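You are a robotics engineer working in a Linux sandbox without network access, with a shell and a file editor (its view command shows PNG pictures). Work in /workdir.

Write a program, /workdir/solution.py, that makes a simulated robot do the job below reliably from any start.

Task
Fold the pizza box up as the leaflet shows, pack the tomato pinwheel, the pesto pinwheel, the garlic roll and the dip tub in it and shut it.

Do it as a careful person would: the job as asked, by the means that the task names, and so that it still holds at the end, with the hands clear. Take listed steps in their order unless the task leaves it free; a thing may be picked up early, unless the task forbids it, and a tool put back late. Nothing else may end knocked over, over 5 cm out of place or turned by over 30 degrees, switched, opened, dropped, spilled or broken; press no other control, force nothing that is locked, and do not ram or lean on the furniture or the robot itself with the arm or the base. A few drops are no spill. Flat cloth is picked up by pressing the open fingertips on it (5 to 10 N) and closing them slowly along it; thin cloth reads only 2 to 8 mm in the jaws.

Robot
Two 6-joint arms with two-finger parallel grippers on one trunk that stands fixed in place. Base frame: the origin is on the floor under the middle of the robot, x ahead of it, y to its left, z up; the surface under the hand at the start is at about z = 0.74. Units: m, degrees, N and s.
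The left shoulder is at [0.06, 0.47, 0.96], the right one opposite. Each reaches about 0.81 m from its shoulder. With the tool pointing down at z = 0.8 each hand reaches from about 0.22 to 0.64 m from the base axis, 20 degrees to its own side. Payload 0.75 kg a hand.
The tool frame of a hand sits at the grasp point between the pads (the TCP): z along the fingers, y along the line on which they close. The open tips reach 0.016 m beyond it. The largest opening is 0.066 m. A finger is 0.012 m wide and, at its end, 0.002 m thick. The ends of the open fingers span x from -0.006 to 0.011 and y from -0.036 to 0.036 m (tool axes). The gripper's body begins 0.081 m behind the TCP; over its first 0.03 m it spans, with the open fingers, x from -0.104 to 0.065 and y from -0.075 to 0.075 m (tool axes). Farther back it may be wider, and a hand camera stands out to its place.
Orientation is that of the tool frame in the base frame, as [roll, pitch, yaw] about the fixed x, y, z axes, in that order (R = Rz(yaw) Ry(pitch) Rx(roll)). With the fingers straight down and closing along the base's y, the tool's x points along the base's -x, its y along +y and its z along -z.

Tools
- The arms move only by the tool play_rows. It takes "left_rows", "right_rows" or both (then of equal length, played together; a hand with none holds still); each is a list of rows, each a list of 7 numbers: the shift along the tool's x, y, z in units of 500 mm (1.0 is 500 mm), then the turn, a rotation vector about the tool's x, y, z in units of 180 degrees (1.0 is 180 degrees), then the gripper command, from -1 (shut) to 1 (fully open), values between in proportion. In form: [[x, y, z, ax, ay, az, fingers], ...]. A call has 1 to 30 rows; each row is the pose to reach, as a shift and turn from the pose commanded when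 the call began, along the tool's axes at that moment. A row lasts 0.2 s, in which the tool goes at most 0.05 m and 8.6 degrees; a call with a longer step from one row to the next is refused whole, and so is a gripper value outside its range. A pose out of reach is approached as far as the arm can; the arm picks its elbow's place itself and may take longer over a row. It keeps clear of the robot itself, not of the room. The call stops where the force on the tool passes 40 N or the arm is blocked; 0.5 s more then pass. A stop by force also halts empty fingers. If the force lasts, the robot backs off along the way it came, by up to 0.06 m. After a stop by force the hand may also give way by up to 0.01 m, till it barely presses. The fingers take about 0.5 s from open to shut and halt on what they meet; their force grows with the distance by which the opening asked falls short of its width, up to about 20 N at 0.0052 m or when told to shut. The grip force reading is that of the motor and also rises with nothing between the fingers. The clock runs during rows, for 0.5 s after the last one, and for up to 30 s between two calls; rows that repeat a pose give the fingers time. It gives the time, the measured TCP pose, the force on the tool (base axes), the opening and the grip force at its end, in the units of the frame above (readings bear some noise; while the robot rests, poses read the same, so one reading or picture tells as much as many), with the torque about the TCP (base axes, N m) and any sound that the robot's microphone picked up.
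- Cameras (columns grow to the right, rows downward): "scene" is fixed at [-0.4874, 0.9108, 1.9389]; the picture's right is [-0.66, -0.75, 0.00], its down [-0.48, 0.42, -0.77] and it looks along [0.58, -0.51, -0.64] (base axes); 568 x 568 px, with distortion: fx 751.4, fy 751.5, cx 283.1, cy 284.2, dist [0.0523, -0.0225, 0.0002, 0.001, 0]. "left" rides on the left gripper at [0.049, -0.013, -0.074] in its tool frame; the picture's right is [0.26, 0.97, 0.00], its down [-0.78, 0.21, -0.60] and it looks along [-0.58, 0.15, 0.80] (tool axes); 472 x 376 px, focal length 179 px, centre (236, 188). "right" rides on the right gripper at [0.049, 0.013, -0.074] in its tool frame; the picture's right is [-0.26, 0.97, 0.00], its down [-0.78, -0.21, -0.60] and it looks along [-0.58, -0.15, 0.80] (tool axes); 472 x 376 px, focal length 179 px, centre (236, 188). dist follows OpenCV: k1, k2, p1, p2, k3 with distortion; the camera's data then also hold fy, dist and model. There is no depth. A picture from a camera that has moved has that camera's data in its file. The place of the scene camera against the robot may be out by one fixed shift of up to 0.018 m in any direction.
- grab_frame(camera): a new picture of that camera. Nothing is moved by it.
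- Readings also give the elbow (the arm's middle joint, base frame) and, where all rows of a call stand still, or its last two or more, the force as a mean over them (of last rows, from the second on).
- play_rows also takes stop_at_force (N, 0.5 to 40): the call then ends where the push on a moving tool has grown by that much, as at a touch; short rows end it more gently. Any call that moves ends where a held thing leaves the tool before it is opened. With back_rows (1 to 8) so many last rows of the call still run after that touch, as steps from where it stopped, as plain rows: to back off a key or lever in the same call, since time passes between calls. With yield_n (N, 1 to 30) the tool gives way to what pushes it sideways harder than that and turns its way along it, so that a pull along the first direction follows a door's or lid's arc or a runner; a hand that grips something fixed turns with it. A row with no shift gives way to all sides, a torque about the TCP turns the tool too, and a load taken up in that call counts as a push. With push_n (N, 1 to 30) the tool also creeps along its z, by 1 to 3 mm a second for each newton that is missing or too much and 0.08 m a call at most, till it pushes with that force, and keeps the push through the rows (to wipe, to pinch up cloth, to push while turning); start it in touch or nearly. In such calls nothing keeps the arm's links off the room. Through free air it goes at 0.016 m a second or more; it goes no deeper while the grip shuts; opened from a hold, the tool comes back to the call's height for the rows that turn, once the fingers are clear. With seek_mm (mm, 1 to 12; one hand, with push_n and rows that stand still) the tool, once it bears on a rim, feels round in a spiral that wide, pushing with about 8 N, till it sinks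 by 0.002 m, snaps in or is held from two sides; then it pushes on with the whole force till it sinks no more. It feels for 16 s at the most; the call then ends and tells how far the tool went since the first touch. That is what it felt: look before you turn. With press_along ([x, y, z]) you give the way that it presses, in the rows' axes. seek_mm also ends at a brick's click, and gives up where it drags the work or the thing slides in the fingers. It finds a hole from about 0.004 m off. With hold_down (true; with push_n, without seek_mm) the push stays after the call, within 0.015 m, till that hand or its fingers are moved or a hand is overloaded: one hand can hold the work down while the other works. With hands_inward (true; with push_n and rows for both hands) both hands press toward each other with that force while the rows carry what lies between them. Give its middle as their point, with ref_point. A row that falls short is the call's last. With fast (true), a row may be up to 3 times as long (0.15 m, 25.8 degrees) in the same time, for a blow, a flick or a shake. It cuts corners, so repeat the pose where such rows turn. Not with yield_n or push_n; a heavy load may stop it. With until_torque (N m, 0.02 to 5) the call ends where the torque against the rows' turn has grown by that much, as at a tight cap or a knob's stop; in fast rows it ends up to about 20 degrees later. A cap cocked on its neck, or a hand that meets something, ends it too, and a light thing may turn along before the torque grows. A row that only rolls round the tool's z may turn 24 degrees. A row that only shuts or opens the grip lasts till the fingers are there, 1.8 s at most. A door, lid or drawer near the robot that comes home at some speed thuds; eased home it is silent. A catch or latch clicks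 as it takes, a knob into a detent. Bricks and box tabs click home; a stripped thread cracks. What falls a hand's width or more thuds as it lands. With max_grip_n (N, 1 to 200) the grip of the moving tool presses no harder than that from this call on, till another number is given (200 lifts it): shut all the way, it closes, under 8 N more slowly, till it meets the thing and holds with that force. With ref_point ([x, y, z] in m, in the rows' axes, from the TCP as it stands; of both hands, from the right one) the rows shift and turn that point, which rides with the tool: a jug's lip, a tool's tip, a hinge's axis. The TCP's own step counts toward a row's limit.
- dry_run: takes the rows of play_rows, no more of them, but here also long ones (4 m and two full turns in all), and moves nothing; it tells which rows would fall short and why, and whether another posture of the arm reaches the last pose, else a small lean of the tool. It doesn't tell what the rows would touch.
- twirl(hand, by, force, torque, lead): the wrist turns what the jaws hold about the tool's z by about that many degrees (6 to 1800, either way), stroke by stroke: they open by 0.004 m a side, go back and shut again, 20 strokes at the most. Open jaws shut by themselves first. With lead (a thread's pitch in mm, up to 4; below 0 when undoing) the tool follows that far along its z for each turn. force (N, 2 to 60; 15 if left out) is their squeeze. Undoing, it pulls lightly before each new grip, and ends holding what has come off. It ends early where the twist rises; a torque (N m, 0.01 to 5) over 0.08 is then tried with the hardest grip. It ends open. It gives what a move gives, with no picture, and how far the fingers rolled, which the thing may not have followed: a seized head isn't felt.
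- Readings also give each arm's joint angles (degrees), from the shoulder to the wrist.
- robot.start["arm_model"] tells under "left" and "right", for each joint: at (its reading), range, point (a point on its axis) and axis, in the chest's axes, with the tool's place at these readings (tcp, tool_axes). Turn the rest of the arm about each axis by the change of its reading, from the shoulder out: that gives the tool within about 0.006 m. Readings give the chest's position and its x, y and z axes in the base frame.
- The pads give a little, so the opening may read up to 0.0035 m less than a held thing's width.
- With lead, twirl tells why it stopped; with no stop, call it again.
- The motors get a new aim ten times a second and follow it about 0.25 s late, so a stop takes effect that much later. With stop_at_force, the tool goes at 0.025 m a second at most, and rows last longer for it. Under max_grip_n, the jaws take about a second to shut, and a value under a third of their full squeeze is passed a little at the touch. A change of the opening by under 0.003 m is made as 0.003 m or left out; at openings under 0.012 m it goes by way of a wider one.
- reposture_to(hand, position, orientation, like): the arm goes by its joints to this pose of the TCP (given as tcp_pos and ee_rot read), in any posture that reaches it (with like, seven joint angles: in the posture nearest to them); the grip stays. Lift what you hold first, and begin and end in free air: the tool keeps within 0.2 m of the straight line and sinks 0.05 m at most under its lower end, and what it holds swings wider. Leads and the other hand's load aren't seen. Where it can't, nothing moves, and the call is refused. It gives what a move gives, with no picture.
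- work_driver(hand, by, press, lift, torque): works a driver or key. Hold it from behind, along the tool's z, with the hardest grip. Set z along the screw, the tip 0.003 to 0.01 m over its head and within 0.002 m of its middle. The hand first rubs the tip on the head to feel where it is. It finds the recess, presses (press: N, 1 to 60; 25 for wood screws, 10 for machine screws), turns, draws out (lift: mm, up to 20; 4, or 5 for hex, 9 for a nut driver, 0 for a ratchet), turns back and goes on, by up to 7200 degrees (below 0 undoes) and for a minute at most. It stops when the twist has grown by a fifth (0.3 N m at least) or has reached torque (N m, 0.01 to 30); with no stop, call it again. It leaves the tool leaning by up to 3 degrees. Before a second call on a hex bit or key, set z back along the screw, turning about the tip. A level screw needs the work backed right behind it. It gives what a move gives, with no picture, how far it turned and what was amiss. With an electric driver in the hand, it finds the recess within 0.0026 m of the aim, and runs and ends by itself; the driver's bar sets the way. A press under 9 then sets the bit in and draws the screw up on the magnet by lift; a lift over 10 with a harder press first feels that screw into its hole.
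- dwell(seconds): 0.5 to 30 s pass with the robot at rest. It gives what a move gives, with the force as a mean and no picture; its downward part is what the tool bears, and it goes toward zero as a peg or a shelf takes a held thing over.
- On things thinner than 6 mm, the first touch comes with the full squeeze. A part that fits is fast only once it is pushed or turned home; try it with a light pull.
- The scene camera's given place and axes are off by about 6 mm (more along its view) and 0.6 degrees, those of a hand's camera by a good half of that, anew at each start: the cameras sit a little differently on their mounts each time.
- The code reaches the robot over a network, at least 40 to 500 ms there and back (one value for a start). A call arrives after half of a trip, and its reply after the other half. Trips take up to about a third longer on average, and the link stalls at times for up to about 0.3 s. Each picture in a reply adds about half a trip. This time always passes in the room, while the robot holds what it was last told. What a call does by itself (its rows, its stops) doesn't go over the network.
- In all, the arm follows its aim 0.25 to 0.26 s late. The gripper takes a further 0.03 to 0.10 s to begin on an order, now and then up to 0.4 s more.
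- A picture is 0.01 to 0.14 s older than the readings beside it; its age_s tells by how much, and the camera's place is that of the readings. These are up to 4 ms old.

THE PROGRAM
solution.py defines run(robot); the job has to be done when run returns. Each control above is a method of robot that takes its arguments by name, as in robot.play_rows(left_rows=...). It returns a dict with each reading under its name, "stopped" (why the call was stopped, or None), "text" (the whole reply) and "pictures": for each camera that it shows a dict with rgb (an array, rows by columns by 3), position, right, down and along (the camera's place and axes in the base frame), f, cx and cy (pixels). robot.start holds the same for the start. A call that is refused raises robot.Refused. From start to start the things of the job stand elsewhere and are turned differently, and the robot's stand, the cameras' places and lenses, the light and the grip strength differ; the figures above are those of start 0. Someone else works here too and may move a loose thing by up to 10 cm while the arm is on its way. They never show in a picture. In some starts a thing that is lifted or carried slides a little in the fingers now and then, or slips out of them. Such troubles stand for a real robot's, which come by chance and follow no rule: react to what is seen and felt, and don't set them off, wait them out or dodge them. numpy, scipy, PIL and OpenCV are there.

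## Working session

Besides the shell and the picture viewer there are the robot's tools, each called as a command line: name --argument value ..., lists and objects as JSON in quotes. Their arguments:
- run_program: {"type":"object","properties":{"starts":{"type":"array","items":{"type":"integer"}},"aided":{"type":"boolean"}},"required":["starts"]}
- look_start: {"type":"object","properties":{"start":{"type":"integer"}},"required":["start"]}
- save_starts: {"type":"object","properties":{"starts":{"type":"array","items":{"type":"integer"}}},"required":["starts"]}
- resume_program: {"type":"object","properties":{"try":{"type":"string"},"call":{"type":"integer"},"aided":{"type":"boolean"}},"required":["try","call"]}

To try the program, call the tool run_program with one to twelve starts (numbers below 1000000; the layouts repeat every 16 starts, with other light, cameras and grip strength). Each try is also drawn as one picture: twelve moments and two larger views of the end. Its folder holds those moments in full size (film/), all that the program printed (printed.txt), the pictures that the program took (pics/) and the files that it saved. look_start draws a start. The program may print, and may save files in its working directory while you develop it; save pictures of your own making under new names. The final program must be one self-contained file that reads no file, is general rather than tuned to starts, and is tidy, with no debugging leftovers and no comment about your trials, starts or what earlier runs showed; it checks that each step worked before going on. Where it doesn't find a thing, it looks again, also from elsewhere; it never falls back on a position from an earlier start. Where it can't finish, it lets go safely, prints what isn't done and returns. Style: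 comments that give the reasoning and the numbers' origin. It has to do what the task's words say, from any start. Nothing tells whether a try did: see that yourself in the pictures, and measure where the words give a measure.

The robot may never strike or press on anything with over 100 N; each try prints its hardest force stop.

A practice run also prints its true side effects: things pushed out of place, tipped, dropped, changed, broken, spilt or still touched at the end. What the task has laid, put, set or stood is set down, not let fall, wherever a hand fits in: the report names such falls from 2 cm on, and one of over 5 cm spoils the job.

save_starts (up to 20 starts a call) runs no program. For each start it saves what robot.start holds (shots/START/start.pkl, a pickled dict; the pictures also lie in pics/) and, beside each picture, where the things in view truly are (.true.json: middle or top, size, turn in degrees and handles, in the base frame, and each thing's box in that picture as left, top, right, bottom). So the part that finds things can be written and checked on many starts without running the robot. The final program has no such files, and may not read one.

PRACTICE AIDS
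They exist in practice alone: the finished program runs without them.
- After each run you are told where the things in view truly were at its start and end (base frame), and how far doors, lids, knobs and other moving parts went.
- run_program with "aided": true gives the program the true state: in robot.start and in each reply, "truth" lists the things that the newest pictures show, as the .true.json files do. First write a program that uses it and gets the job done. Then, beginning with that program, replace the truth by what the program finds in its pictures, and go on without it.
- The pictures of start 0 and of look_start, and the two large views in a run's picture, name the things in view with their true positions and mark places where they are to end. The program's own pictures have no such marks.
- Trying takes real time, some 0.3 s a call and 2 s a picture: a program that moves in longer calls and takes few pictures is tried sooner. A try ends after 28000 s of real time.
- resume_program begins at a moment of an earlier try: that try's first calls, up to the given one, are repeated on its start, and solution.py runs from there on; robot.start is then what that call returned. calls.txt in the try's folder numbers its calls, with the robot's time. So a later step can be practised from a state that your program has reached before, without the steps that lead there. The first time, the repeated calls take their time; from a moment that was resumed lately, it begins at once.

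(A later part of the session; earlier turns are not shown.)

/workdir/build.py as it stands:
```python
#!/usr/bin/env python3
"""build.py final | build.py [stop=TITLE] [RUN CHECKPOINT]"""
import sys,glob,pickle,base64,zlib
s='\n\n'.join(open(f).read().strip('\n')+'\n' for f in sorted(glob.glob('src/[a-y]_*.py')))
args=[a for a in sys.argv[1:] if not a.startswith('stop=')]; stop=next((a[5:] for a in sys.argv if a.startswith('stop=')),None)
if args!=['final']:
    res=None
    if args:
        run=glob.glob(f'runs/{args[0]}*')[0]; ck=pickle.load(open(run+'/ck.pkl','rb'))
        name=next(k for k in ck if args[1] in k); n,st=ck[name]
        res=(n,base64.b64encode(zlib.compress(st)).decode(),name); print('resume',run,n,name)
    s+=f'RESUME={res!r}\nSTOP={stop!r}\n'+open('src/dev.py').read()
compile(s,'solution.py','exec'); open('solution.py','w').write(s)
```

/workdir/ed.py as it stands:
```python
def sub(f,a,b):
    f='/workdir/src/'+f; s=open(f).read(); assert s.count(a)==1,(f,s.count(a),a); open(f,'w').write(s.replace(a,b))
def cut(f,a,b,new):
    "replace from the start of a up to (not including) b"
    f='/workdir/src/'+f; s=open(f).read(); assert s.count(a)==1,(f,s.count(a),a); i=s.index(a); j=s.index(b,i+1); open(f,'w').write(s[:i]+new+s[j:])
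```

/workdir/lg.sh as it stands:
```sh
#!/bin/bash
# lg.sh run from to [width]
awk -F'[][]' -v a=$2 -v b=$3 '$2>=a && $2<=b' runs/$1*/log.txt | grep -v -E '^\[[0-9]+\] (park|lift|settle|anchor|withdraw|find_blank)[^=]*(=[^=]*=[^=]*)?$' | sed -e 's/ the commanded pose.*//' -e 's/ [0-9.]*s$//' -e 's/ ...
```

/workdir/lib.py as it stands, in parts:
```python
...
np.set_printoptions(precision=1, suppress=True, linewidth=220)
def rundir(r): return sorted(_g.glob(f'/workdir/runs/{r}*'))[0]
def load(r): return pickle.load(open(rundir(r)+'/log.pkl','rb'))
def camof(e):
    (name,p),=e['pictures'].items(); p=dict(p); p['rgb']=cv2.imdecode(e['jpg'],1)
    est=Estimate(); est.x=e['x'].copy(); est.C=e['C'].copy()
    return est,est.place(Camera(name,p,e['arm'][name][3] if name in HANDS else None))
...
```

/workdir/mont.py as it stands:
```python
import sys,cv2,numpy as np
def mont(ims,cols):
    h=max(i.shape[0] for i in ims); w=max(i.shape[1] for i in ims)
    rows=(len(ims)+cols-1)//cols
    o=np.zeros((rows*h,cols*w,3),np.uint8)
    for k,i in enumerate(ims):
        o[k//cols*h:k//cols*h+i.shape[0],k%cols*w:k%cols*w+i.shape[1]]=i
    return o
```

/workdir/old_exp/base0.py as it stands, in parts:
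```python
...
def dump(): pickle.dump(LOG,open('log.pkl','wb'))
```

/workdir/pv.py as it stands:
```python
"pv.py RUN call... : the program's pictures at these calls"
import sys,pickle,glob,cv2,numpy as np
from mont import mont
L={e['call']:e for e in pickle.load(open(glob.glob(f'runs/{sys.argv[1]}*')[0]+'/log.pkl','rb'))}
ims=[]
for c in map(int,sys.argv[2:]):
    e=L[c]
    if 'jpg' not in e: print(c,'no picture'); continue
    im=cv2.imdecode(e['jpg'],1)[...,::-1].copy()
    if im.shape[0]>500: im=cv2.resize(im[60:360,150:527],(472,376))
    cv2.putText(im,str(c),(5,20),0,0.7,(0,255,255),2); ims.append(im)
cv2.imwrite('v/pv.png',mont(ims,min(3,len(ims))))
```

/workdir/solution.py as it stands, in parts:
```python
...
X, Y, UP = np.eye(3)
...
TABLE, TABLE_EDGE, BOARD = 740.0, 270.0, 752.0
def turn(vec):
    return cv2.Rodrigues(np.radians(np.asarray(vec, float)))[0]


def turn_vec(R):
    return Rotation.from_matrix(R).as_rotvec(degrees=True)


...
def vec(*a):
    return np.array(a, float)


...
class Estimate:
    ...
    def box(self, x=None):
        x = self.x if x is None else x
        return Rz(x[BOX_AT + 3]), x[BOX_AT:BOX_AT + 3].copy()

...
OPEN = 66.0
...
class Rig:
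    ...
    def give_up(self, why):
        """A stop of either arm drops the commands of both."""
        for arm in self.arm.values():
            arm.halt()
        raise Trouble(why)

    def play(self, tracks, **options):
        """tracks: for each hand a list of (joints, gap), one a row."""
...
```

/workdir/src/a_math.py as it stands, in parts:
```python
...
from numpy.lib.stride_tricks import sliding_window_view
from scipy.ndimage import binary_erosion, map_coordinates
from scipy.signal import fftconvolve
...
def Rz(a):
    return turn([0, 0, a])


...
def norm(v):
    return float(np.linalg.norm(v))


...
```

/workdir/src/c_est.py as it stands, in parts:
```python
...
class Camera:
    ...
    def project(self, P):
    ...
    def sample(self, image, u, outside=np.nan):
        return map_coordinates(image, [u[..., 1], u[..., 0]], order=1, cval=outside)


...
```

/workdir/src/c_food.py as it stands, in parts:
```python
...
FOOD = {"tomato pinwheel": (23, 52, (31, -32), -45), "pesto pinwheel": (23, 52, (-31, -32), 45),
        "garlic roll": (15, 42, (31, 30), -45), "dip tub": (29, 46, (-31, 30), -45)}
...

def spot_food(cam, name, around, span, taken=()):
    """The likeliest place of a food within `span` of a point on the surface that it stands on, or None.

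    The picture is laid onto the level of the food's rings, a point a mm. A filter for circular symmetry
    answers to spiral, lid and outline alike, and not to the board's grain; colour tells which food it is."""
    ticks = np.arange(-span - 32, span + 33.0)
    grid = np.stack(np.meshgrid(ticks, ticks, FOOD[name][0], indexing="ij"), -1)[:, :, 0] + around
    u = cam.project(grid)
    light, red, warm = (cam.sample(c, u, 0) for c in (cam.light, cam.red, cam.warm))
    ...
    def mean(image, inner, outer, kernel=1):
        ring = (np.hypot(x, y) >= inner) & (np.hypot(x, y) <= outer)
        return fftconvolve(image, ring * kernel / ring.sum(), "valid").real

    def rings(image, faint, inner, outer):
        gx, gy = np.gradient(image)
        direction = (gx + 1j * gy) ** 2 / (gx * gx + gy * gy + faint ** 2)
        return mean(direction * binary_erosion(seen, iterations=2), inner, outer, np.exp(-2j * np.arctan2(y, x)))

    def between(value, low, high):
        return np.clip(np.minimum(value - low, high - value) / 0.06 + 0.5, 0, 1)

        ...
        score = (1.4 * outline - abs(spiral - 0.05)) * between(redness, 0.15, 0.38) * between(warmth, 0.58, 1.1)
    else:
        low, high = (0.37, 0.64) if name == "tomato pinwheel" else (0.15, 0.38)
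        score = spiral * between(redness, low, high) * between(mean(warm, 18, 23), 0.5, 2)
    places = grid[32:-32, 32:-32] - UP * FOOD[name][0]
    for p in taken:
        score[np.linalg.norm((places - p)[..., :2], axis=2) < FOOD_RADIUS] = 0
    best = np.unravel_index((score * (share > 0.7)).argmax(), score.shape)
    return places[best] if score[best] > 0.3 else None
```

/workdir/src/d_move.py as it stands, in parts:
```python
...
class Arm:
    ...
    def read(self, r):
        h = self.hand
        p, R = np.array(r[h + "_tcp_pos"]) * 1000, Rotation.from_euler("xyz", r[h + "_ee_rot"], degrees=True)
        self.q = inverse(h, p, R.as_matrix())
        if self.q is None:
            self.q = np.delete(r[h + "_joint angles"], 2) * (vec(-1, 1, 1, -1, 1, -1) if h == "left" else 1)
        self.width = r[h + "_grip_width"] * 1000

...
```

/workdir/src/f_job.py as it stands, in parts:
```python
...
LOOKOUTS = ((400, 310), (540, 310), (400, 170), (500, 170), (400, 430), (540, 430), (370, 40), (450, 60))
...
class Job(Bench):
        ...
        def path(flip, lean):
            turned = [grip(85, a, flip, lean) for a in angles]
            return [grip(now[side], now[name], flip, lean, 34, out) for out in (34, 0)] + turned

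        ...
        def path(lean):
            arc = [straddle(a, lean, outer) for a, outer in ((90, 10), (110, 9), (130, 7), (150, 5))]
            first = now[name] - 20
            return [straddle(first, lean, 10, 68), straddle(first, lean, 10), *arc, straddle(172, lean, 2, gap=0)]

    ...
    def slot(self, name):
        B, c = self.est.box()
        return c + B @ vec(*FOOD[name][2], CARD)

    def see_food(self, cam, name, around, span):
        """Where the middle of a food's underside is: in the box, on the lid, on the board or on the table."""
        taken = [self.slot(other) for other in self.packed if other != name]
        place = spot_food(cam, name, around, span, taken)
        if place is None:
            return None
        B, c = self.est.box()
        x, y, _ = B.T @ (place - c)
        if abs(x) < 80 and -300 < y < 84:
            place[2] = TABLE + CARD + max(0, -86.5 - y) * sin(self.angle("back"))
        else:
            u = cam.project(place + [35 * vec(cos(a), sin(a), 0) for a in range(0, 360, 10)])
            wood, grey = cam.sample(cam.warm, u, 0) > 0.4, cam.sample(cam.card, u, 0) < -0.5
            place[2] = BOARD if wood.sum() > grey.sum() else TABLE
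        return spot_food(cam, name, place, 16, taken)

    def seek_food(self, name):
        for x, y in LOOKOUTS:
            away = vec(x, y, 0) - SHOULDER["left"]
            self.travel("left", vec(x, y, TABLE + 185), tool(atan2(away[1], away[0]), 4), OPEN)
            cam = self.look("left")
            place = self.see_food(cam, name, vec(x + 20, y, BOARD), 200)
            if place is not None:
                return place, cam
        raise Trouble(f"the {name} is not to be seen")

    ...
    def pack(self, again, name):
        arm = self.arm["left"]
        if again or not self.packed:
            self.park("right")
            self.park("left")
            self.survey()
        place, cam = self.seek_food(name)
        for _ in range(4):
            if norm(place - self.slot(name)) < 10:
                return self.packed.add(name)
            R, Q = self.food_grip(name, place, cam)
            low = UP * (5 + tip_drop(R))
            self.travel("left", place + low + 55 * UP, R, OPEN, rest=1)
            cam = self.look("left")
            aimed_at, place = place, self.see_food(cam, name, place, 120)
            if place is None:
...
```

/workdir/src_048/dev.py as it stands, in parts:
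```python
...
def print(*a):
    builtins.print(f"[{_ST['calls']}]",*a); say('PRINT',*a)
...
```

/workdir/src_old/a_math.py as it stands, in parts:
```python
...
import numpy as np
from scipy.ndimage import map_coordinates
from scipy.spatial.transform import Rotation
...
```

```bash
cd /workdir && ./lg.sh 056_start35 354 364 130; echo; ./lg.sh 059_start44 339 347 130; echo; ./lg.sh 059_start47 391 400 130; echo; ./lg.sh 063_start54 320 328 130; echo; ./lg.sh 063_start57 354 364 130; python3 - <<'E'
from lib import *
for r,a,b,n in (('056_start35',354,360,'dip tub'),('059_start44',339,345,'dip tub'),('059_start47',391,397,'dip tub'),('063_start54',320,326,'pesto pinwheel'),('063_start57',354,361,'dip tub')):
    print(r)
    for e in load(r):
        if a<=e['call']<=b:
            t=[t for t in e.get('truth',[]) or [] if t['name']==n]
            print('  ',e['call'],e['fn'],e.get('time'),np.round(np.array(e.get('left_tcp_pos',[0]))*1000),np.round(np.array(t[0]['centre'])*1000) if t else None)
E
```

```text
[354] seek_food<pack l16 w=65.8 F=8  
[355]    food dip tub [564. 311. 752.] err [-3.  1.]
[356] pack l30 w=65.8 F=12  
[357] pack l4 w=65.8 F=5 
[358] pack 
[358]    food dip tub [505. 286. 752.] err [-2.  2.]
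[359] pack l30 w=65.8 F=8  
[360] pack l13 w=65.8 F=3  
[361]    food dip tub [504. 285. 752.] err [-3.  1.]
[362] pack l8 w=65.8 F=4  
[363] pack l4 w=46.2 F=4  
[364] pack l21 w=46.2 F=12 

[339] == done packing the garlic roll t 796.3 front=89 top=91 inner=89 back=9 flap=62 far=90 ffe=90 fbe=94 fw=98 near=89 nfe=90 nb
[340] seek_food<pack l16 w=65.9 F=8  
[341]    food dip tub [505. 316. 752.] err [ 0. -1.]
[342] pack l11 w=65.9 F=8 
[343]    food dip tub [450. 266. 752.] err [ 2. -1.]
[344] pack l4 w=65.9 F=8  
[345]    food dip tub [449. 266. 752.] err [ 1. -1.]
[346] pack l8 w=65.9 F=5  
[347] pack l4 w=45.8 F=5  

[391] seek_food<pack l16 w=66.0 F=8  
[392]    food dip tub [575. 301. 752.] err [-10.   2.]
[393] pack l30 w=66.0 F=12  
[394] pack l6 w=66.0 F=4 
[395] pack 
[395]    food dip tub [508. 271. 752.] err [-3.  6.]
[396] pack l30 w=66.0 F=7 
[397] pack l16 w=66.0 F=3  
[398]    food dip tub [497. 266. 752.] err [-10.   3.]
[399] pack l2 w=66.0 F=11  
[400]    food dip tub [497. 265. 752.] err [-10.   2.]

[320] == done packing the tomato pinwheel t 667.5 front=89 top=90 inner=89 back=8 flap=63 far=90 ffe=90 fbe=93 fw=97 near=89 nfe=9
[321] seek_food<pack l15 w=64.4 F=8  
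[322]    food pesto pinwheel [480. 301. 752.] err [-2.  2.]
[323] pack l10 w=64.4 F=7 
[324]    food pesto pinwheel [429. 299. 752.] err [1. 2.]
[325] pack l5 w=64.4 F=9  
[326]    food pesto pinwheel [427. 298. 752.] err [-1.  1.]
[327] pack l8 w=64.4 F=4  
[328] pack l4 w=52.1 F=4  

[354] seek_food<pack l12 w=65.8 F=8  
[355]    food dip tub None err None
[356] seek_food<pack l11 w=65.8 F=10  
[357]    food dip tub [662. 317. 752.] err [1. 3.]
[358] pack l9 w=65.8 F=8 
[359]    food dip tub None err None
[360] seek_food<pack l21 w=65.8 F=4  
[361]    food dip tub [597. 305. 752.] err [5. 1.]
[362] pack l30 w=65.8 F=13  
[363] pack l8 w=65.8 F=4  
[364]    food dip tub [594. 306. 752.] err [2. 2.]
056_start35
   354 play_rows 854.6 [402. 307. 940.] [567. 310. 767.]
   355 grab_frame None [0] [567. 310. 767.]
   356 play_rows 863.0 [558. 311. 911.] [567. 310. 767.]
   357 play_rows 864.7 [567. 306. 830.] [525. 292. 767.]
   358 grab_frame None [0] [507. 284. 767.]
   359 play_rows 873.0 [413. 354. 982.] [507. 284. 767.]
   360 play_rows 876.5 [507. 282. 830.] [507. 284. 767.]
059_start44
   339 grab_frame None [0] [505. 317. 767.]
   340 play_rows 800.9 [399. 309. 942.] [505. 317. 767.]
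   341 grab_frame None [0] [505. 317. 767.]
   342 play_rows 805.5 [506. 317. 828.] [448. 267. 767.]
   343 grab_frame None [0] [448. 267. 767.]
   344 play_rows 808.4 [451. 266. 829.] [448. 267. 767.]
   345 grab_frame None [0] [448. 267. 767.]
059_start47
   391 play_rows 856.8 [408. 304. 942.] [585. 299. 767.]
   392 grab_frame None [0] [585. 299. 767.]
   393 play_rows 864.9 [562. 305. 932.] [585. 299. 767.]
   394 play_rows 866.8 [584. 292. 830.] [530. 274. 767.]
   395 grab_frame None [0] [511. 265. 767.]
   396 play_rows 874.9 [396. 363. 995.] [507. 263. 767.]
   397 play_rows 878.8 [517. 262. 828.] [507. 263. 767.]
063_start54
   320 grab_frame None [0] [482. 299. 764.]
   321 play_rows 671.4 [401. 304. 943.] [482. 299. 764.]
   322 grab_frame None [0] [482. 299. 764.]
   323 play_rows 675.1 [484. 298. 830.] [428. 297. 764.]
   324 grab_frame None [0] [428. 297. 764.]
   325 play_rows 677.5 [432. 295. 830.] [428. 297. 764.]
   326 grab_frame None [0] [428. 297. 764.]
063_start57
   354 play_rows 751.7 [400. 308. 940.] [661. 314. 767.]
   355 grab_frame None [0] [661. 314. 767.]
   356 play_rows 755.2 [538. 307. 942.] [661. 314. 767.]
   357 grab_frame None [0] [661. 314. 767.]
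   358 play_rows 758.4 [659. 311. 834.] [595. 305. 767.]
   359 grab_frame None [0] [592. 304. 767.]
   360 play_rows 763.9 [398. 308. 940.] [592. 304. 767.]
   361 grab_frame None [0] [592. 304. 767.]
```

```bash
cd /workdir && cat > t14.py <<'E'
"food shift at descent / closing / placing error"
from lib import *
rows=[]
for run in sys.argv[1:]:
  for d in sorted(glob.glob(f'runs/{run}*')):
    L={e['call']:e for e in pickle.load(open(d+'/log.pkl','rb'))}
    lines=open(d+'/log.txt').read().split('\n'); T={}; hist={}
    for c,e in L.items():
        for t in e.get('truth',[]) or []: T[t['name']]=t
        hist[c]=dict(T)
    name=None; o=[]
    for l in lines:
        m=re.match(r'\[(\d+)\]\s+food (.*?) \[',l)
        if m: name=m[2]
        m=re.match(r'\[(\d+)\] pack l4 w=([\d.]+)',l)
        if m and float(m[2])<58:
            c=int(m[1]); P=lambda k:np.array(hist[k][name]['centre'])*1000
            o.append(f"{name[:3]} {norm(P(c-1)-P(c-2)):.0f}/{norm(P(c)-P(c-1)):.0f}")
        m=re.match(r'\[(\d+)\] == done packing the (.*) t ',l)
        if m:
            c=int(m[1]); b=hist[c]['pizza box']; q=Rz(b['yaw']+180).T@(np.array(hist[c][m[2]]['centre'])-b['centre'])*1000
            o[-1]+=f" ({q[0]-FOOD[m[2]][2][0]:.0f},{q[1]-FOOD[m[2]][2][1]:.0f},z{q[2]:.0f})"
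    print(d[5:],' '.join(o))
E
OMP_NUM_THREADS=1 python3 t14.py 056 059 062 063
```

```text
056_start33 tom 0/2 (2,-4,z14) pes 0/1 (0,-2,z14) gar 0/1 (2,-0,z17) dip 0/1 (1,-1,z17)
056_start35 tom 0/3 (1,-6,z14) pes 0/3 (-1,-4,z14) gar 0/3 (3,-3,z17) dip 0/2 (1,-4,z17)
056_start38 
056_start39 tom 0/0 (-1,-2,z14) pes 0/1 (-2,-0,z14) gar 0/1 (2,0,z17) dip 0/1 (-1,-1,z17)
059_start40 tom 0/3 (2,-5,z14) pes 0/1 (-1,-2,z14) gar 0/1 (2,-3,z17) dip 0/3 (0,-2,z17)
059_start41 tom 0/2 (2,-3,z14) pes 0/1 (-1,-1,z14) gar 0/1 (2,-4,z17) dip 0/1 (6,-5,z17)
059_start42 tom 0/0 (0,-5,z14) pes 0/0 (0,-7,z14) gar 0/1 (1,-3,z17) dip 0/0 (-0,-3,z17)
059_start43 tom 0/3 (2,-4,z14) pes 0/1 (-1,-3,z14) gar 0/4 (1,-0,z17) dip 0/0 (-1,-2,z17)
059_start44 tom 0/1 (0,-5,z14) pes 0/0 (-2,-2,z14) gar 0/1 (2,-2,z17) dip 0/1 (-1,-3,z17)
059_start45 tom 0/1 (0,-5,z14) pes 0/2 (-1,-4,z14) gar 0/3 (2,-2,z17) dip 0/1 (0,-3,z17)
059_start46 tom 0/0 (-0,-4,z14) pes 0/2 (-2,-2,z14) gar 0/1 (3,-3,z17) dip 0/0 (1,-3,z17)
059_start47 tom 0/4 (2,-8,z14) pes 0/0 (-1,-4,z14) gar 0/0 (3,-4,z17) dip 0/1 (-1,-3,z17)
062_start48 tom 0/0 (-1,-4,z14) pes 0/3 (-1,2,z14) gar 0/1 (1,-2,z17) dip 0/1 (2,-3,z17)
062_start49 
063_start50 tom 0/1 (-0,-2,z14) pes 0/2 (-1,1,z14) gar 0/1 (2,-3,z17) dip 0/2 (0,0,z17)
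063_start51 tom 0/4 (-3,-2,z14) pes 0/2 (-2,1,z14) gar 0/1 (-0,-2,z17) dip 0/3 (-1,-2,z17)
063_start52 tom 0/1 (0,-1,z14) pes 0/2 pes 0/3 (-1,0,z14) gar 0/1 (1,-4,z17) dip 0/0 (-0,-2,z17)
063_start53 tom 0/1 (1,-2,z14) pes 0/0 (-2,-0,z14) gar 0/0 (-1,-1,z17) dip 0/1 (-0,-1,z17)
063_start54 tom 0/3 (1,-3,z14) pes 0/1 (2,-1,z14) gar 0/1 (2,-4,z17) dip 0/1 (-1,-2,z17)
063_start55 tom 0/1 (1,-4,z14) pes 0/0 (0,-0,z14) gar 0/1 (2,-4,z17) dip 0/1 (-1,-3,z17)
063_start56 tom 0/4 (-1,-5,z14) pes 0/1 (-1,-1,z14) gar 0/0 (3,-5,z17) dip 0/0 (1,-4,z17)
063_start57 tom 0/0 (-2,-2,z14) pes 0/1 (-2,-3,z14) gar 0/1 (-0,-7,z17) dip 0/3 (-0,-2,z17)
```

```bash
cd /workdir && cat > hack_drop.py <<'E'

_DROP={"tomato pinwheel":SH[0],"pesto pinwheel":SH[1],"garlic roll":SH[2],"dip tub":SH[3]}
_J2=Job
class Job(_J2):
    def pack(s,again,name):
        s._name=name; return super().pack(again,name)
    def move(s,step=35.0,rest=0,options=None,**paths):
        if step==14 and _DROP.get(getattr(s,'_name',None)) is not None:
            k=_DROP.pop(s._name); (a,R),(b,Q)=paths['left']
            super().move(step=14,left=[(a,R),(a+(b-a)*k,R@turn(turn_vec(R.T@Q)*k))],rest=1)
            s.play({'left':[(s.arm['left'].goal,OPEN)]*3}); s.play({'left':[(s.arm['left'].goal,0)]*6})
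            s.give_up('emulated slip')
        return super().move(step,rest,options,**paths)
E
python3 build.py 'stop=packing the dip' 063_start53 'the flap' && (echo; echo "SH=(0.35,0.75,0.95,0.5)"; cat hack_drop.py) >> solution.py
```

```text
resume runs/063_start53 291 the flap
```

resume_program --try "063_start53" --call 291 --aided true

```text
start 53: the program ran to its end; ended at 848 s after 101 calls; force stops 0; side effects: tomato pinwheel was dropped, not set down; tomato pinwheel was let fall 5 cm into its place; picture: runs/064_start53/film.png
truly, at the start (base frame, m): pizza box middle [0.449, -0.02, 0.741], turned -170.0 degrees; tomato pinwheel middle [0.366, 0.259, 0.764], turned -57.0 degrees; pizza box inside top [0.449, -0.022, 0.743], turned -170.0 degrees; pesto pinwheel middle [0.423, 0.325, 0.764], turned 73.0 degrees; garlic roll middle [0.486, 0.264, 0.767], turned -87.0 degrees; dip tub middle [0.541, 0.331, 0.767], turned -87.0 degrees; pizza box right side middle [0.344, -0.039, 0.741], turned to 0.0 degrees (shut 90.0, open 0.0); pizza box right back ear middle [0.364, -0.149, 0.741], turned to 0.0 degrees (shut 90.0, open 0.0); pizza box right front ear middle [0.324, 0.071, 0.741], turned to -0.0 degrees (shut 90.0, open 0.0); pizza box back wall middle [0.469, -0.13, 0.741], turned to -0.0 degrees (shut 90.0, open 0.0); pizza box front wall middle [0.429, 0.09, 0.741], turned to -0.0 degrees (shut 90.0, open 0.0); serving board middle [0.453, 0.295, 0.746], turned -87.0 degrees; pizza box wall top middle [0.424, 0.118, 0.741], turned to -0.0 degrees (shut 90.0, open 0.0); pizza box inner wall middle [0.419, 0.145, 0.741], turned to 0.0 degrees (shut 90.0, open 0.0); pizza box left side middle [0.554, -0.001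, 0.741], turned to 0.0 degrees (shut 90.0, open 0.0); pizza box right lid wing middle [0.393, -0.255, 0.741], turned to 0.0 degrees (shut 90.0, open 0.0)
truly, at the end (base frame, m): pizza box middle [0.426, 0.057, 0.741], turned 167.0 degrees; tomato pinwheel middle [0.405, 0.215, 0.761], turned 47.0 degrees; pizza box inside top [0.426, 0.055, 0.743], turned 167.0 degrees; pesto pinwheel middle [0.423, 0.325, 0.764], turned 73.0 degrees; garlic roll middle [0.486, 0.264, 0.767], turned -87.0 degrees; dip tub middle [0.541, 0.331, 0.767], turned -87.0 degrees; pizza box lid flap middle [0.36, -0.24, 0.791], turned to 62.0 degrees (shut 90.0, open 0.0); serving board middle [0.453, 0.295, 0.746], turned -87.0 degrees; pizza box left lid wing middle [0.451, -0.172, 0.78], turned to 98.1 degrees (shut 90.0, open 0.0); pizza box right lid wing middle [0.306, -0.139, 0.78], turned to 98.1 degrees (shut 90.0, open 0.0); pizza box lid middle [0.379, -0.155, 0.76], turned to -0.8 degrees (shut 90.0, open 0.0); pizza box wall top middle [0.444, 0.138, 0.792], turned to 88.5 degrees (shut 90.0, open 0.0); pizza box front wall middle [0.445, 0.142, 0.767], turned to 89.4 degrees (shut 90.0, open 0.0); pizza box right side middle [0.346, 0.075, 0.767], turned to 89.1 degrees (shut 90.0, open 0.0); pizza box back wall middle [0.402, -0.052, 0.745], turned to 8.7 degrees (shut 90.0, open 0.0)
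truly, parts that move: pizza box right side turns from 90 (shut) to 0 (open) degrees: 0 at the start, -6.7 to 142.8 on the way, 89.1 at the end; pizza box right back ear turns from 90 (shut) to 0 (open) degrees: 0 at the start, -16.7 to 172 on the way, 93.1 at the end; pizza box right front ear turns from 90 (shut) to 0 (open) degrees: -0 at the start, -16.8 to 148.4 on the way, 89.6 at the end; pizza box back wall turns from 90 (shut) to 0 (open) degrees: -0 at the start, -2.1 to 10.2 on the way, 8.7 at the end; pizza box front wall turns from 90 (shut) to 0 (open) degrees: -0 at the start, -0 to 91.3 on the way, 89.4 at the end; pizza box wall top turns from 90 (shut) to 0 (open) degrees: -0 at the start, -0 to 96.7 on the way, 88.5 at the end; pizza box inner wall turns from 90 (shut) to 0 (open) degrees: 0 at the start, 0 to 108.9 on the way, 90.7 at the end; pizza box left side turns from 90 (shut) to 0 (open) degrees: 0 at the start, 0 to 140 on the way, 90.2 at the end
[305] packing the tomato pinwheel: emulated slip
[334] packing the tomato pinwheel: the tomato pinwheel doesn't keep still
[361] packing the tomato pinwheel: the tomato pinwheel doesn't keep still
[388] packing the tomato pinwheel: the tomato pinwheel doesn't keep still
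[392] Not done: packing the tomato pinwheel, packing the pesto pinwheel, packing the garlic roll, packing the dip tub, shutting the lid
```

```bash
cd /workdir && ./lg.sh 064 296 336 130; python3 pv.py 064 318 320 322
```

```text
[296]    survey est [425.6  58.4 -12.3] err [-0.4  1.4  0.7] fw=102/98 nw=93/98
[297] seek_food<pack l9 w=65.9 F=7  
[298]    food tomato pinwheel [366. 260. 752.] err [0. 1.]
[299] pack<pack l7 w=65.9 F=4  
[300]    food tomato pinwheel [366. 261. 752.] err [0. 2.]
[301] pack<pack l8 w=65.9 F=4  
[302] pack<pack l4 w=52.4 F=5  
[303] pack<pack l13 w=52.4 F=8 
[304] pack<pack l3 w=65.5 F=4 
[305] pack<pack l6 w=0.0 F=1  
[305] PRINT packing the tomato pinwheel: emulated slip
[316]    survey est [425.3  58.3 -12.2] err [-0.7  1.3  0.8] fw=102/98 nw=93/98
[317] seek_food<pack l9 w=65.9 F=6  
[318]    food tomato pinwheel [556. 335. 752.] err [151. 120.]
[319] pack<pack l11 w=65.9 F=8  
[320]    food tomato pinwheel None err None
[321] seek_food<pack l10 w=65.9 F=8  
[322]    food tomato pinwheel [555. 335. 752.] err [150. 120.]
[323] pack<pack l11 w=65.9 F=9  
[324]    food tomato pinwheel None err None
[325] seek_food<pack l10 w=65.9 F=8  
[326]    food tomato pinwheel [536. 325. 752.] err [131. 110.]
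[327] pack<pack l10 w=65.9 F=9  
[328]    food tomato pinwheel None err None
[329] seek_food<pack l9 w=65.9 F=9  
[330]    food tomato pinwheel [556. 335. 752.] err [151. 120.]
[331] pack<pack l11 w=65.9 F=9  
[332]    food tomato pinwheel None err None
[333] seek_food<pack l10 w=65.9 F=8  
[334]    food tomato pinwheel [537. 324. 752.] err [132. 109.]
[334] PRINT packing the tomato pinwheel: the tomato pinwheel doesn't keep still
```

View /workdir/v/pv.png

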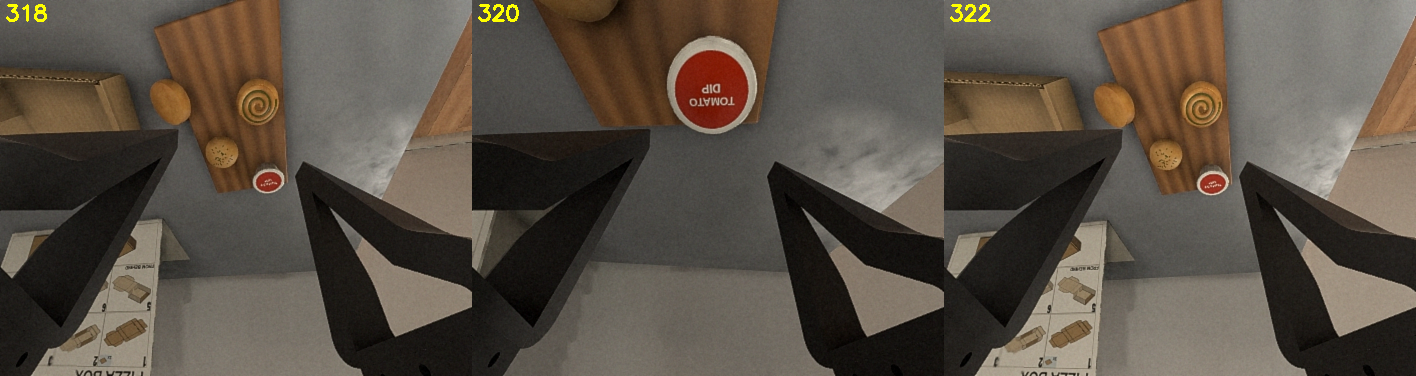

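```bash
cd /workdir && python3 - <<'E'
from ed import *
sub('f_job.py','''    def see_food(self, cam, name, around, span):
        """Where the middle of a food's underside is: in the box, on the lid, on the board or on the table."""
        taken = [self.slot(other) for other in self.packed if other != name]
''','''    def see_food(self, cam, name, around, span, refuted=()):
        """Where the middle of a food's underside is: in the box, on the lid, on the board or on the table."""
        taken = [*refuted, *(self.slot(other) for other in self.packed if other != name)]
''')
sub('f_job.py','''    def seek_food(self, name):
        for x, y in LOOKOUTS:''','''    def seek_food(self, name, refuted):
        """Look from above, leaving out the places where a closer look has shown that it is not."""
        for x, y in LOOKOUTS:''')
sub('f_job.py','''vec(x + 20, y, BOARD), 200)''','''vec(x + 20, y, BOARD), 200, refuted)''')
sub('f_job.py','''        arm = self.arm["left"]
        if again or not self.packed:''','''        arm, refuted = self.arm["left"], []
        if again or not self.packed:''')
sub('f_job.py','''        place, cam = self.seek_food(name)
        for _ in range(4):''','''        place, cam = self.seek_food(name, refuted)
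        # It may be moved while the hand is on its way, so the hand goes down only once a look from close by agrees.
        for _ in range(6):''')
sub('f_job.py','''                place, cam = self.seek_food(name)
''','''                refuted.append(aimed_at)
                place, cam = self.seek_food(name, refuted)
''')
E
cat > hack_drop.py <<'E'

_DROP=dict(zip(FOOD,SH))
_J2=Job
class Job(_J2):
    def pack(s,again,name):
        s._name=name; return super().pack(again,name)
    def move(s,step=35.0,rest=0,options=None,**paths):
        if step==14 and _DROP.get(getattr(s,'_name',None)) is not None:
            k=_DROP.pop(s._name); (a,R),(b,Q)=paths['left']; B,c=s.est.box(); p=c+B@vec(k[0],k[1],0); p[2]=a[2]
            super().move(step=14,left=[(a,R),(p,R),(p-UP*(70-k[2]),R)],rest=1)
            s.play({'left':[(s.arm['left'].goal,OPEN)]*3}); super().move(step=14,left=[(p,R)])
            s.play({'left':[(s.arm['left'].goal,0)]*6})
            s.give_up('emulated slip')
        return super().move(step,rest,options,**paths)
E
python3 build.py 'stop=packing the dip' 063_start53 'the flap' && (echo; echo "SH=((-20,122,12),(-25,45,15),(20,120,15),(-40,118,12))"; cat hack_drop.py) >> solution.py
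```

```text
resume runs/063_start53 291 the flap
```

resume_program --try "063_start53" --call 291 --aided true

```text
start 53: the program ran to its end; ended at 1018 s after 171 calls; force stops 0; side effects: none; picture: runs/065_start53/film.png
truly, at the start (base frame, m): pizza box middle [0.449, -0.02, 0.741], turned -170.0 degrees; tomato pinwheel middle [0.366, 0.259, 0.764], turned -57.0 degrees; pizza box inside top [0.449, -0.022, 0.743], turned -170.0 degrees; pesto pinwheel middle [0.423, 0.325, 0.764], turned 73.0 degrees; garlic roll middle [0.486, 0.264, 0.767], turned -87.0 degrees; dip tub middle [0.541, 0.331, 0.767], turned -87.0 degrees; pizza box right side middle [0.344, -0.039, 0.741], turned to 0.0 degrees (shut 90.0, open 0.0); pizza box right back ear middle [0.364, -0.149, 0.741], turned to 0.0 degrees (shut 90.0, open 0.0); pizza box right front ear middle [0.324, 0.071, 0.741], turned to -0.0 degrees (shut 90.0, open 0.0); pizza box back wall middle [0.469, -0.13, 0.741], turned to -0.0 degrees (shut 90.0, open 0.0); pizza box front wall middle [0.429, 0.09, 0.741], turned to -0.0 degrees (shut 90.0, open 0.0); serving board middle [0.453, 0.295, 0.746], turned -87.0 degrees; pizza box wall top middle [0.424, 0.118, 0.741], turned to -0.0 degrees (shut 90.0, open 0.0); pizza box inner wall middle [0.419, 0.145, 0.741], turned to 0.0 degrees (shut 90.0, open 0.0); pizza box left side middle [0.554, -0.001, 0.741], turned to 0.0 degrees (shut 90.0, open 0.0); pizza box right lid wing middle [0.393, -0.255, 0.741], turned to 0.0 degrees (shut 90.0, open 0.0)
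truly, at the end (base frame, m): pizza box middle [0.413, 0.003, 0.741], turned 170.0 degrees; tomato pinwheel middle [0.438, -0.026, 0.755], turned -53.0 degrees; pizza box inside top [0.413, 0.001, 0.743], turned 170.0 degrees; pesto pinwheel middle [0.377, -0.017, 0.755], turned 136.0 degrees; garlic roll middle [0.449, 0.025, 0.758], turned -82.0 degrees; dip tub middle [0.387, 0.035, 0.758], turned -77.0 degrees; pizza box wall top middle [0.427, 0.085, 0.792], turned to 86.3 degrees (shut 90.0, open 0.0); pizza box right side middle [0.332, 0.016, 0.767], turned to 89.1 degrees (shut 90.0, open 0.0); pizza box inner wall middle [0.426, 0.081, 0.767], turned to 92.9 degrees (shut 90.0, open 0.0); pizza box front wall middle [0.427, 0.088, 0.767], turned to 89.4 degrees (shut 90.0, open 0.0); pizza box right back ear middle [0.346, -0.069, 0.767], turned to 92.9 degrees (shut 90.0, open 0.0); pizza box left side middle [0.493, -0.011, 0.767], turned to 90.1 degrees (shut 90.0, open 0.0); pizza box left back ear middle [0.452, -0.087, 0.766], turned to 92.7 degrees (shut 90.0, open 0.0); pizza box back wall middle [0.394, -0.107, 0.745], turned to 8.8 degrees (shut 90.0, open 0.0); pizza box lid flap middle [0.362, -0.298, 0.789], turned to 61.9 degrees (shut 90.0, open 0.0); pizza box right lid wing middle [0.304, -0.2, 0.779], turned to 98.1 degrees (shut 90.0, open 0.0)
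truly, parts that move: pizza box right side turns from 90 (shut) to 0 (open) degrees: 0 at the start, 0 to 89.1 on the way, 89.1 at the end; pizza box right back ear turns from 90 (shut) to 0 (open) degrees: 0 at the start, 0 to 93.1 on the way, 92.9 at the end; pizza box right front ear turns from 90 (shut) to 0 (open) degrees: -0 at the start, -0 to 89.6 on the way, 89.6 at the end; pizza box back wall turns from 90 (shut) to 0 (open) degrees: -0 at the start, -0 to 8.9 on the way, 8.8 at the end; pizza box front wall turns from 90 (shut) to 0 (open) degrees: -0 at the start, -0 to 89.5 on the way, 89.4 at the end; pizza box wall top turns from 90 (shut) to 0 (open) degrees: -0 at the start, -0 to 88.5 on the way, 86.3 at the end; pizza box inner wall turns from 90 (shut) to 0 (open) degrees: 0 at the start, 0 to 92.9 on the way, 92.9 at the end; pizza box left side turns from 90 (shut) to 0 (open) degrees: 0 at the start, 0 to 90.2 on the way, 90.1 at the end
[306] packing the tomato pinwheel: emulated slip
[343] packing the pesto pinwheel: stopped in row 10 (left hand): the held thing left the tool; the commanded pose is now the measured one
[375] packing the garlic roll: emulated slip
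[408] packing the garlic roll: the garlic roll is not to be seen
[440] packing the dip tub: emulated slip
```

```bash
cd /workdir && ./lg.sh 065 300 465 120 | grep -v 'F=[0-9]*  $'; python3 - <<'E'
from lib import *
L=load('065'); 
print([e['call'] for e in L if 'jpg' in e and 385<e['call']<425])
E
```

```text
[300]    food tomato pinwheel [366. 261. 752.] err [0. 2.]
[303] pack<pack l19 w=52.4 F=5 pizza=[425,48,741,-12] 
[304] pack<pack l3 w=65.5 F=4 pizza=[422,41,741,-11] 
[306] PRINT packing the tomato pinwheel: emulated slip
[317]    survey est [421.9  42.7 -11.1] err [-0.1  1.7 -0.1] fw=102/98 nw=93/98
[319]    food tomato pinwheel [556. 334. 752.] err [122. 154.]
[321]    food tomato pinwheel None err None
[323]    food tomato pinwheel None err None
[325]    food tomato pinwheel None err None
[327]    food tomato pinwheel [434. 182. 740.] err [0. 2.]
[329]    food tomato pinwheel [434. 181. 740.] err [0. 1.]
[332] pack<pack l18 w=52.8 F=14 
[333] pack<pack l12 w=52.8 F=5 
[336] pack<pack inner=92 
[336] == done packing the tomato pinwheel t 764.5 front=89 top=88 inner=92 back=9 flap=62 far=90 fbe=93 fw=98 near=89 nb
[338]    food pesto pinwheel [423. 327. 752.] err [0. 2.]
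[340]    food pesto pinwheel [423. 327. 752.] err [0. 2.]
[343] pack<pack l27 w=28.7 F=3 !! stopped in row 10 (left hand): the held thing left the tool;
[343] PRINT packing the pesto pinwheel: stopped in row 10 (left hand): the held thing left the tool;
[354]    survey est [421.8  43.  -11. ] err [0.8 1.  0. ] fw=102/98 nw=93/98
[356]    food pesto pinwheel [423. 309. 752.] err [0. 2.]
[358]    food pesto pinwheel [423. 309. 752.] err [0. 2.]
[361] pack<pack l26 w=52.1 F=14 
[362] pack<pack l12 w=52.1 F=4 
[365] == done packing the pesto pinwheel t 822.0 front=89 top=88 inner=92 back=9 flap=62 far=90 fbe=93 fw=98 near=89 nbe
[367]    food garlic roll [485. 266. 752.] err [-1.  2.]
[369]    food garlic roll [484. 266. 752.] err [-2.  2.]
[372] pack<pack l18 w=44.5 F=5 pizza=[419,33,741,-12] 
[373] pack<pack l3 w=65.9 F=3 pizza=[415,22,741,-12] 
[375] PRINT packing the garlic roll: emulated slip
[386]    survey est [414.2  24.  -11.4] err [-0.8  2.   0.6] fw=102/98 nw=93/98
[388]    food garlic roll None err None
[390]    food garlic roll [466. 157. 740.] err [-1.  3.]
[392]    food garlic roll None err None
[394]    food garlic roll None err None
[396]    food garlic roll None err None
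[398]    food garlic roll None err None
[400]    food garlic roll None err None
[402]    food garlic roll None err None
[404]    food garlic roll None err None
[406] seek_food<pack nfe=90 
[406]    food garlic roll None err None
[408]    food garlic roll None err None
[408] PRINT packing the garlic roll: the garlic roll is not to be seen
[417]    survey est [414.   23.9 -11.4] err [-1.   1.9  0.6] fw=102/98 nw=93/98
[419]    food garlic roll None err None
[421]    food garlic roll [466. 157. 740.] err [-1.  3.]
[423]    food garlic roll [467. 160. 740.] err [0. 6.]
[425] pack<pack l4 w=43.7 F=5 
[426] pack<pack l14 w=43.5 F=14 
[427] pack<pack l12 w=43.7 F=4 
[430] == done packing the garlic roll t 949.0 front=89 top=87 inner=92 back=9 flap=62 far=90 fbe=93 fw=98 near=89 nfe=90
[432]    food dip tub [539. 333. 752.] err [-2.  2.]
[434]    food dip tub [540. 332. 752.] err [-1.  1.]
[437] pack<pack l28 w=45.8 F=6 pizza=[414,15,741,-11] 
[438] pack<pack l3 w=65.7 F=2 pizza=[413,3,741,-10] 
[440] PRINT packing the dip tub: emulated slip
[451]    survey est [412.5   4.4  -9.2] err [-0.5  1.4  0.8] top=89/86 inner=90/93 fw=102/98 nw=93/98
[453]    food dip tub [400. 150. 740.] err [-1.  2.]
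[455]    food dip tub [400. 151. 740.] err [-1.  3.]
[458] pack<pack l14 w=46.4 F=11 
[459] pack<pack l12 w=46.4 F=6 
[462] == done packing the dip tub t 1017.6 front=89 top=86 inner=93 back=9 flap=62 far=90 fbe=93 fw=98 near=89 nfe=90 nb
[386, 388, 390, 392, 394, 396, 398, 400, 402, 404, 406, 408, 415, 416, 417, 419, 421, 423]
```

```bash
cd /workdir && python3 pv.py 065 390 392 423
```

```text
(no output)
```

View /workdir/v/pv.png

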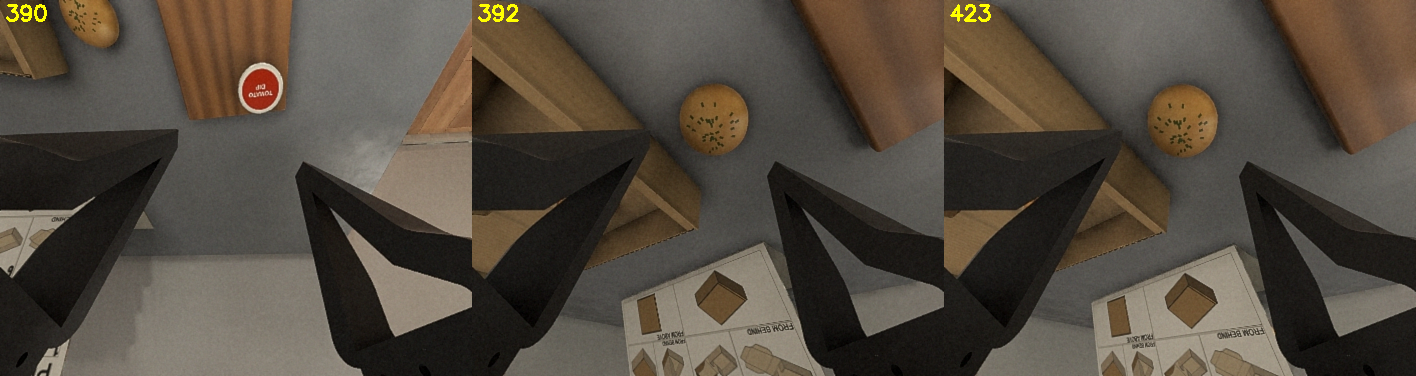

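```bash
cd /workdir && cat > t15.py <<'E'
"score food detector variants on logged pictures"
from lib import *
import os
src=open('src/c_food.py').read().replace("return places[best] if score[best] > 0.3 else None","return places,score*(share>0.7)")
if not os.path.exists('v/food.pkl'):
    data=[]
    for d in [d for r in ('056','059','062','063','065') for d in sorted(glob.glob(f'runs/{r}*'))]:
        L={e['call']:e for e in pickle.load(open(d+'/log.pkl','rb'))}; T={}; H={}
        for c,e in L.items():
            for t in e.get('truth',[]) or []: T[t['name']]=t
            H[c]=dict(T)
        for l in open(d+'/log.txt'):
            m=re.match(r'\[(\d+)\]\s+food (.*?) (\[|None)',l) or re.match(r'\[(\d+)\] == done packing the (.*?) t ',l)
            if m and 'jpg' in L[int(m[1])]:
                c=int(m[1]); data.append((d[5:],c,m[2],{k:L[c][k] for k in('pictures','jpg','x','C','arm')},{n:np.array(H[c][n]['centre'])*1000 for n in FOOD if n in H[c]}))
    pickle.dump(data,open('v/food.pkl','wb'))
data=pickle.load(open('v/food.pkl','rb'))
variants=eval(open('v/variants.py').read())
for vn,subs in variants.items():
    s=src
    for a,b in subs: assert a in s,a; s=s.replace(a,b)
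    g=dict(globals()); exec(s,g); res={}
    for run,c,name,e,T in data:
        if name not in T: continue
        cam=camof(e)[1]; p=T[name].copy(); p[2]-={'tomato pinwheel':12,'pesto pinwheel':12,'garlic roll':15,'dip tub':15}[name]
        places,score=g['spot_food'](cam,name,p,130)
        d=np.linalg.norm((places-p)[...,:2],axis=2)
        u=cam.project(p+20*UP); vis=20<u[0]<450 and 15<u[1]<360 and cam.sample(cam.light,u[None])[0]>55
        res.setdefault(name,[]).append((score[d<12].max() if vis else 9,score[d>30].max(),run,c))
    print(vn)
    for n,r in res.items():
        print('  ',n[:6],len(r),'true',[(round(float(a),2),x[:3]+x[-2:],c) for a,b,x,c in sorted(r)[:4]],'med',np.median([a[0] for a in r]).round(2),'false',np.sort([a[1] for a in r])[-4:].round(2).tolist())
E
cat > v/variants.py <<'E'
{'now':[], 'noerode':[("direction * binary_erosion(seen, iterations=2)","direction * binary_erosion((warm > 0.3) | (light > 40), iterations=2)")],
'nomask':[("direction * binary_erosion(seen, iterations=2)","direction")]}
E
time OMP_NUM_THREADS=1 python3 t15.py
```

```text
now
   tomato 69 true [(0.32, '06553', 319), (0.55, '05941', 307), (0.55, '06357', 322), (0.62, '06351', 328)] med 0.71 false [0.16, 0.17, 0.18, 0.19]
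   pesto  68 true [(0.48, '05941', 318), (0.53, '06357', 333), (0.64, '06354', 322), (0.66, '05947', 370)] med 0.76 false [0.35, 0.35, 0.36, 0.36]
   garlic 77 true [(0.2, '06553', 392), (0.36, '06553', 390), (0.39, '06553', 421), (0.45, '06553', 423)] med 0.71 false [0.68, 0.69, 0.7, 0.72]
   dip tu 73 true [(0.4, '05635', 358), (0.43, '05947', 395), (0.52, '05944', 343), (0.52, '06553', 455)] med 0.82 false [0.2, 0.2, 0.2, 0.21]
noerode
   tomato 69 true [(0.37, '06553', 319), (0.55, '05941', 307), (0.55, '06357', 322), (0.62, '06351', 328)] med 0.71 false [0.16, 0.17, 0.18, 0.19]
   pesto  68 true [(0.48, '05941', 318), (0.53, '06357', 333), (0.64, '06354', 322), (0.66, '05947', 370)] med 0.76 false [0.35, 0.35, 0.36, 0.36]
   garlic 77 true [(0.5, '06553', 390), (0.52, '06553', 421), (0.55, '05941', 329), (0.57, '06553', 430)] med 0.73 false [0.68, 0.69, 0.7, 0.72]
   dip tu 73 true [(0.4, '05635', 358), (0.43, '05947', 395), (0.52, '05944', 343), (0.54, '06352', 357)] med 0.83 false [0.2, 0.2, 0.2, 0.22]
nomask
   tomato 69 true [(0.39, '06553', 319), (0.55, '05941', 307), (0.55, '06357', 322), (0.62, '06351', 328)] med 0.71 false [0.16, 0.17, 0.19, 0.19]
   pesto  68 true [(0.48, '05941', 318), (0.53, '06357', 333), (0.64, '06354', 322), (0.66, '05947', 370)] med 0.76 false [0.35, 0.35, 0.36, 0.36]
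   garlic 77 true [(0.5, '06553', 390), (0.53, '06553', 421), (0.55, '05941', 329), (0.57, '06553', 430)] med 0.73 false [0.68, 0.69, 0.7, 0.72]
   dip tu 73 true [(0.4, '05635', 358), (0.43, '05947', 395), (0.55, '05944', 343), (0.58, '06352', 357)] med 0.83 false [0.2, 0.2, 0.21, 0.21]
real	1m36.443s
user	1m30.096s
sys	0m6.101s
```

```bash
cd /workdir && python3 - <<'E'
from ed import *
sub('c_food.py','direction * binary_erosion(seen, iterations=2), inner','direction, inner')
sub('a_math.py','from scipy.ndimage import binary_erosion, map_coordinates','from scipy.ndimage import map_coordinates')
s=open('t15.py').read()
s=s.replace("(cam,name,p,130)","(cam,name,p,190)").replace("res.setdefault(name,[]).append((score[d<12].max() if vis else 9,score[d>30].max(),run,c))",
"""far=score*(d>30); k=np.unravel_index(far.argmax(),far.shape); what=next((n[:3] for n in T if norm((T[n]-places[k])[:2])<30),'-')
        for n in list(FOOD)[:list(FOOD).index(name)]:
            if n in T and what==n[:3]: far=far*(np.linalg.norm((places-T[n])[...,:2],axis=2)>27); k=np.unravel_index(far.argmax(),far.shape); what='+'+next((n[:3] for n in T if norm((T[n]-places[k])[:2])<30),'-')
        res.setdefault(name,[]).append((score[d<12].max() if vis else 9,(round(float(far.max()),2),what,run[-2:],c),run,c))""").replace("np.sort([a[1] for a in r])[-4:].round(2).tolist()","sorted(a[1] for a in r)[-4:]")
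open('t15.py','w').write(s)
E
cat > v/variants.py <<'E'
{'now':[], 'dough':[("between(mean(warm, 18, 23), 0.5, 2)","between(mean(1.0 * (warm > 0.35), 0, 23), 0.85, 2)")]}
E
time OMP_NUM_THREADS=1 python3 t15.py
```

```text
now
   tomato 69 true [(0.39, '06553', 319), (0.55, '05941', 307), (0.55, '06357', 322), (0.62, '06351', 328)] med 0.71 false [(0.36, 'dip', '53', 298), (0.37, 'dip', '35', 322), (0.37, 'dip', '54', 311), (0.4, 'dip', '47', 359)]
   pesto  68 true [(0.48, '05941', 318), (0.53, '06357', 333), (0.64, '06354', 322), (0.66, '05947', 370)] med 0.76 false [(0.35, 'gar', '40', 331), (0.35, 'gar', '52', 335), (0.36, 'gar', '41', 318), (0.36, 'gar', '52', 317)]
   garlic 77 true [(0.5, '06553', 390), (0.53, '06553', 421), (0.55, '05941', 329), (0.57, '06553', 430)] med 0.73 false [(0.39, '+tom', '55', 344), (0.39, '-', '52', 346), (0.43, '+-', '41', 338), (0.56, '+tom', '43', 349)]
   dip tu 73 true [(0.4, '05635', 358), (0.43, '05947', 395), (0.55, '05944', 343), (0.58, '06352', 357)] med 0.83 false [(0.21, '-', '47', 407), (0.21, '-', '57', 361), (0.21, '-', '57', 371), (0.22, '-', '57', 357)]
dough
   tomato 69 true [(-0.0, '06553', 319), (0.55, '05941', 307), (0.55, '06357', 322), (0.62, '06351', 328)] med 0.71 false [(0.17, '-', '45', 299), (0.19, '-', '48', 309), (0.19, 'pes', '48', 311), (0.29, 'dip', '47', 361)]
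   pesto  68 true [(0.48, '05941', 318), (0.53, '06357', 333), (0.64, '06354', 322), (0.66, '05947', 370)] med 0.76 false [(0.35, 'gar', '40', 331), (0.35, 'gar', '52', 335), (0.36, 'gar', '41', 318), (0.36, 'gar', '52', 317)]
   garlic 77 true [(0.5, '06553', 390), (0.53, '06553', 421), (0.55, '05941', 329), (0.57, '06553', 430)] med 0.73 false [(0.39, '+tom', '55', 344), (0.39, '-', '52', 346), (0.43, '+-', '41', 338), (0.56, '+tom', '43', 349)]
   dip tu 73 true [(0.4, '05635', 358), (0.43, '05947', 395), (0.55, '05944', 343), (0.58, '06352', 357)] med 0.83 false [(0.21, '-', '47', 407), (0.21, '-', '57', 361), (0.21, '-', '57', 371), (0.22, '-', '57', 357)]
real	1m35.444s
user	1m28.740s
sys	0m6.666s
```

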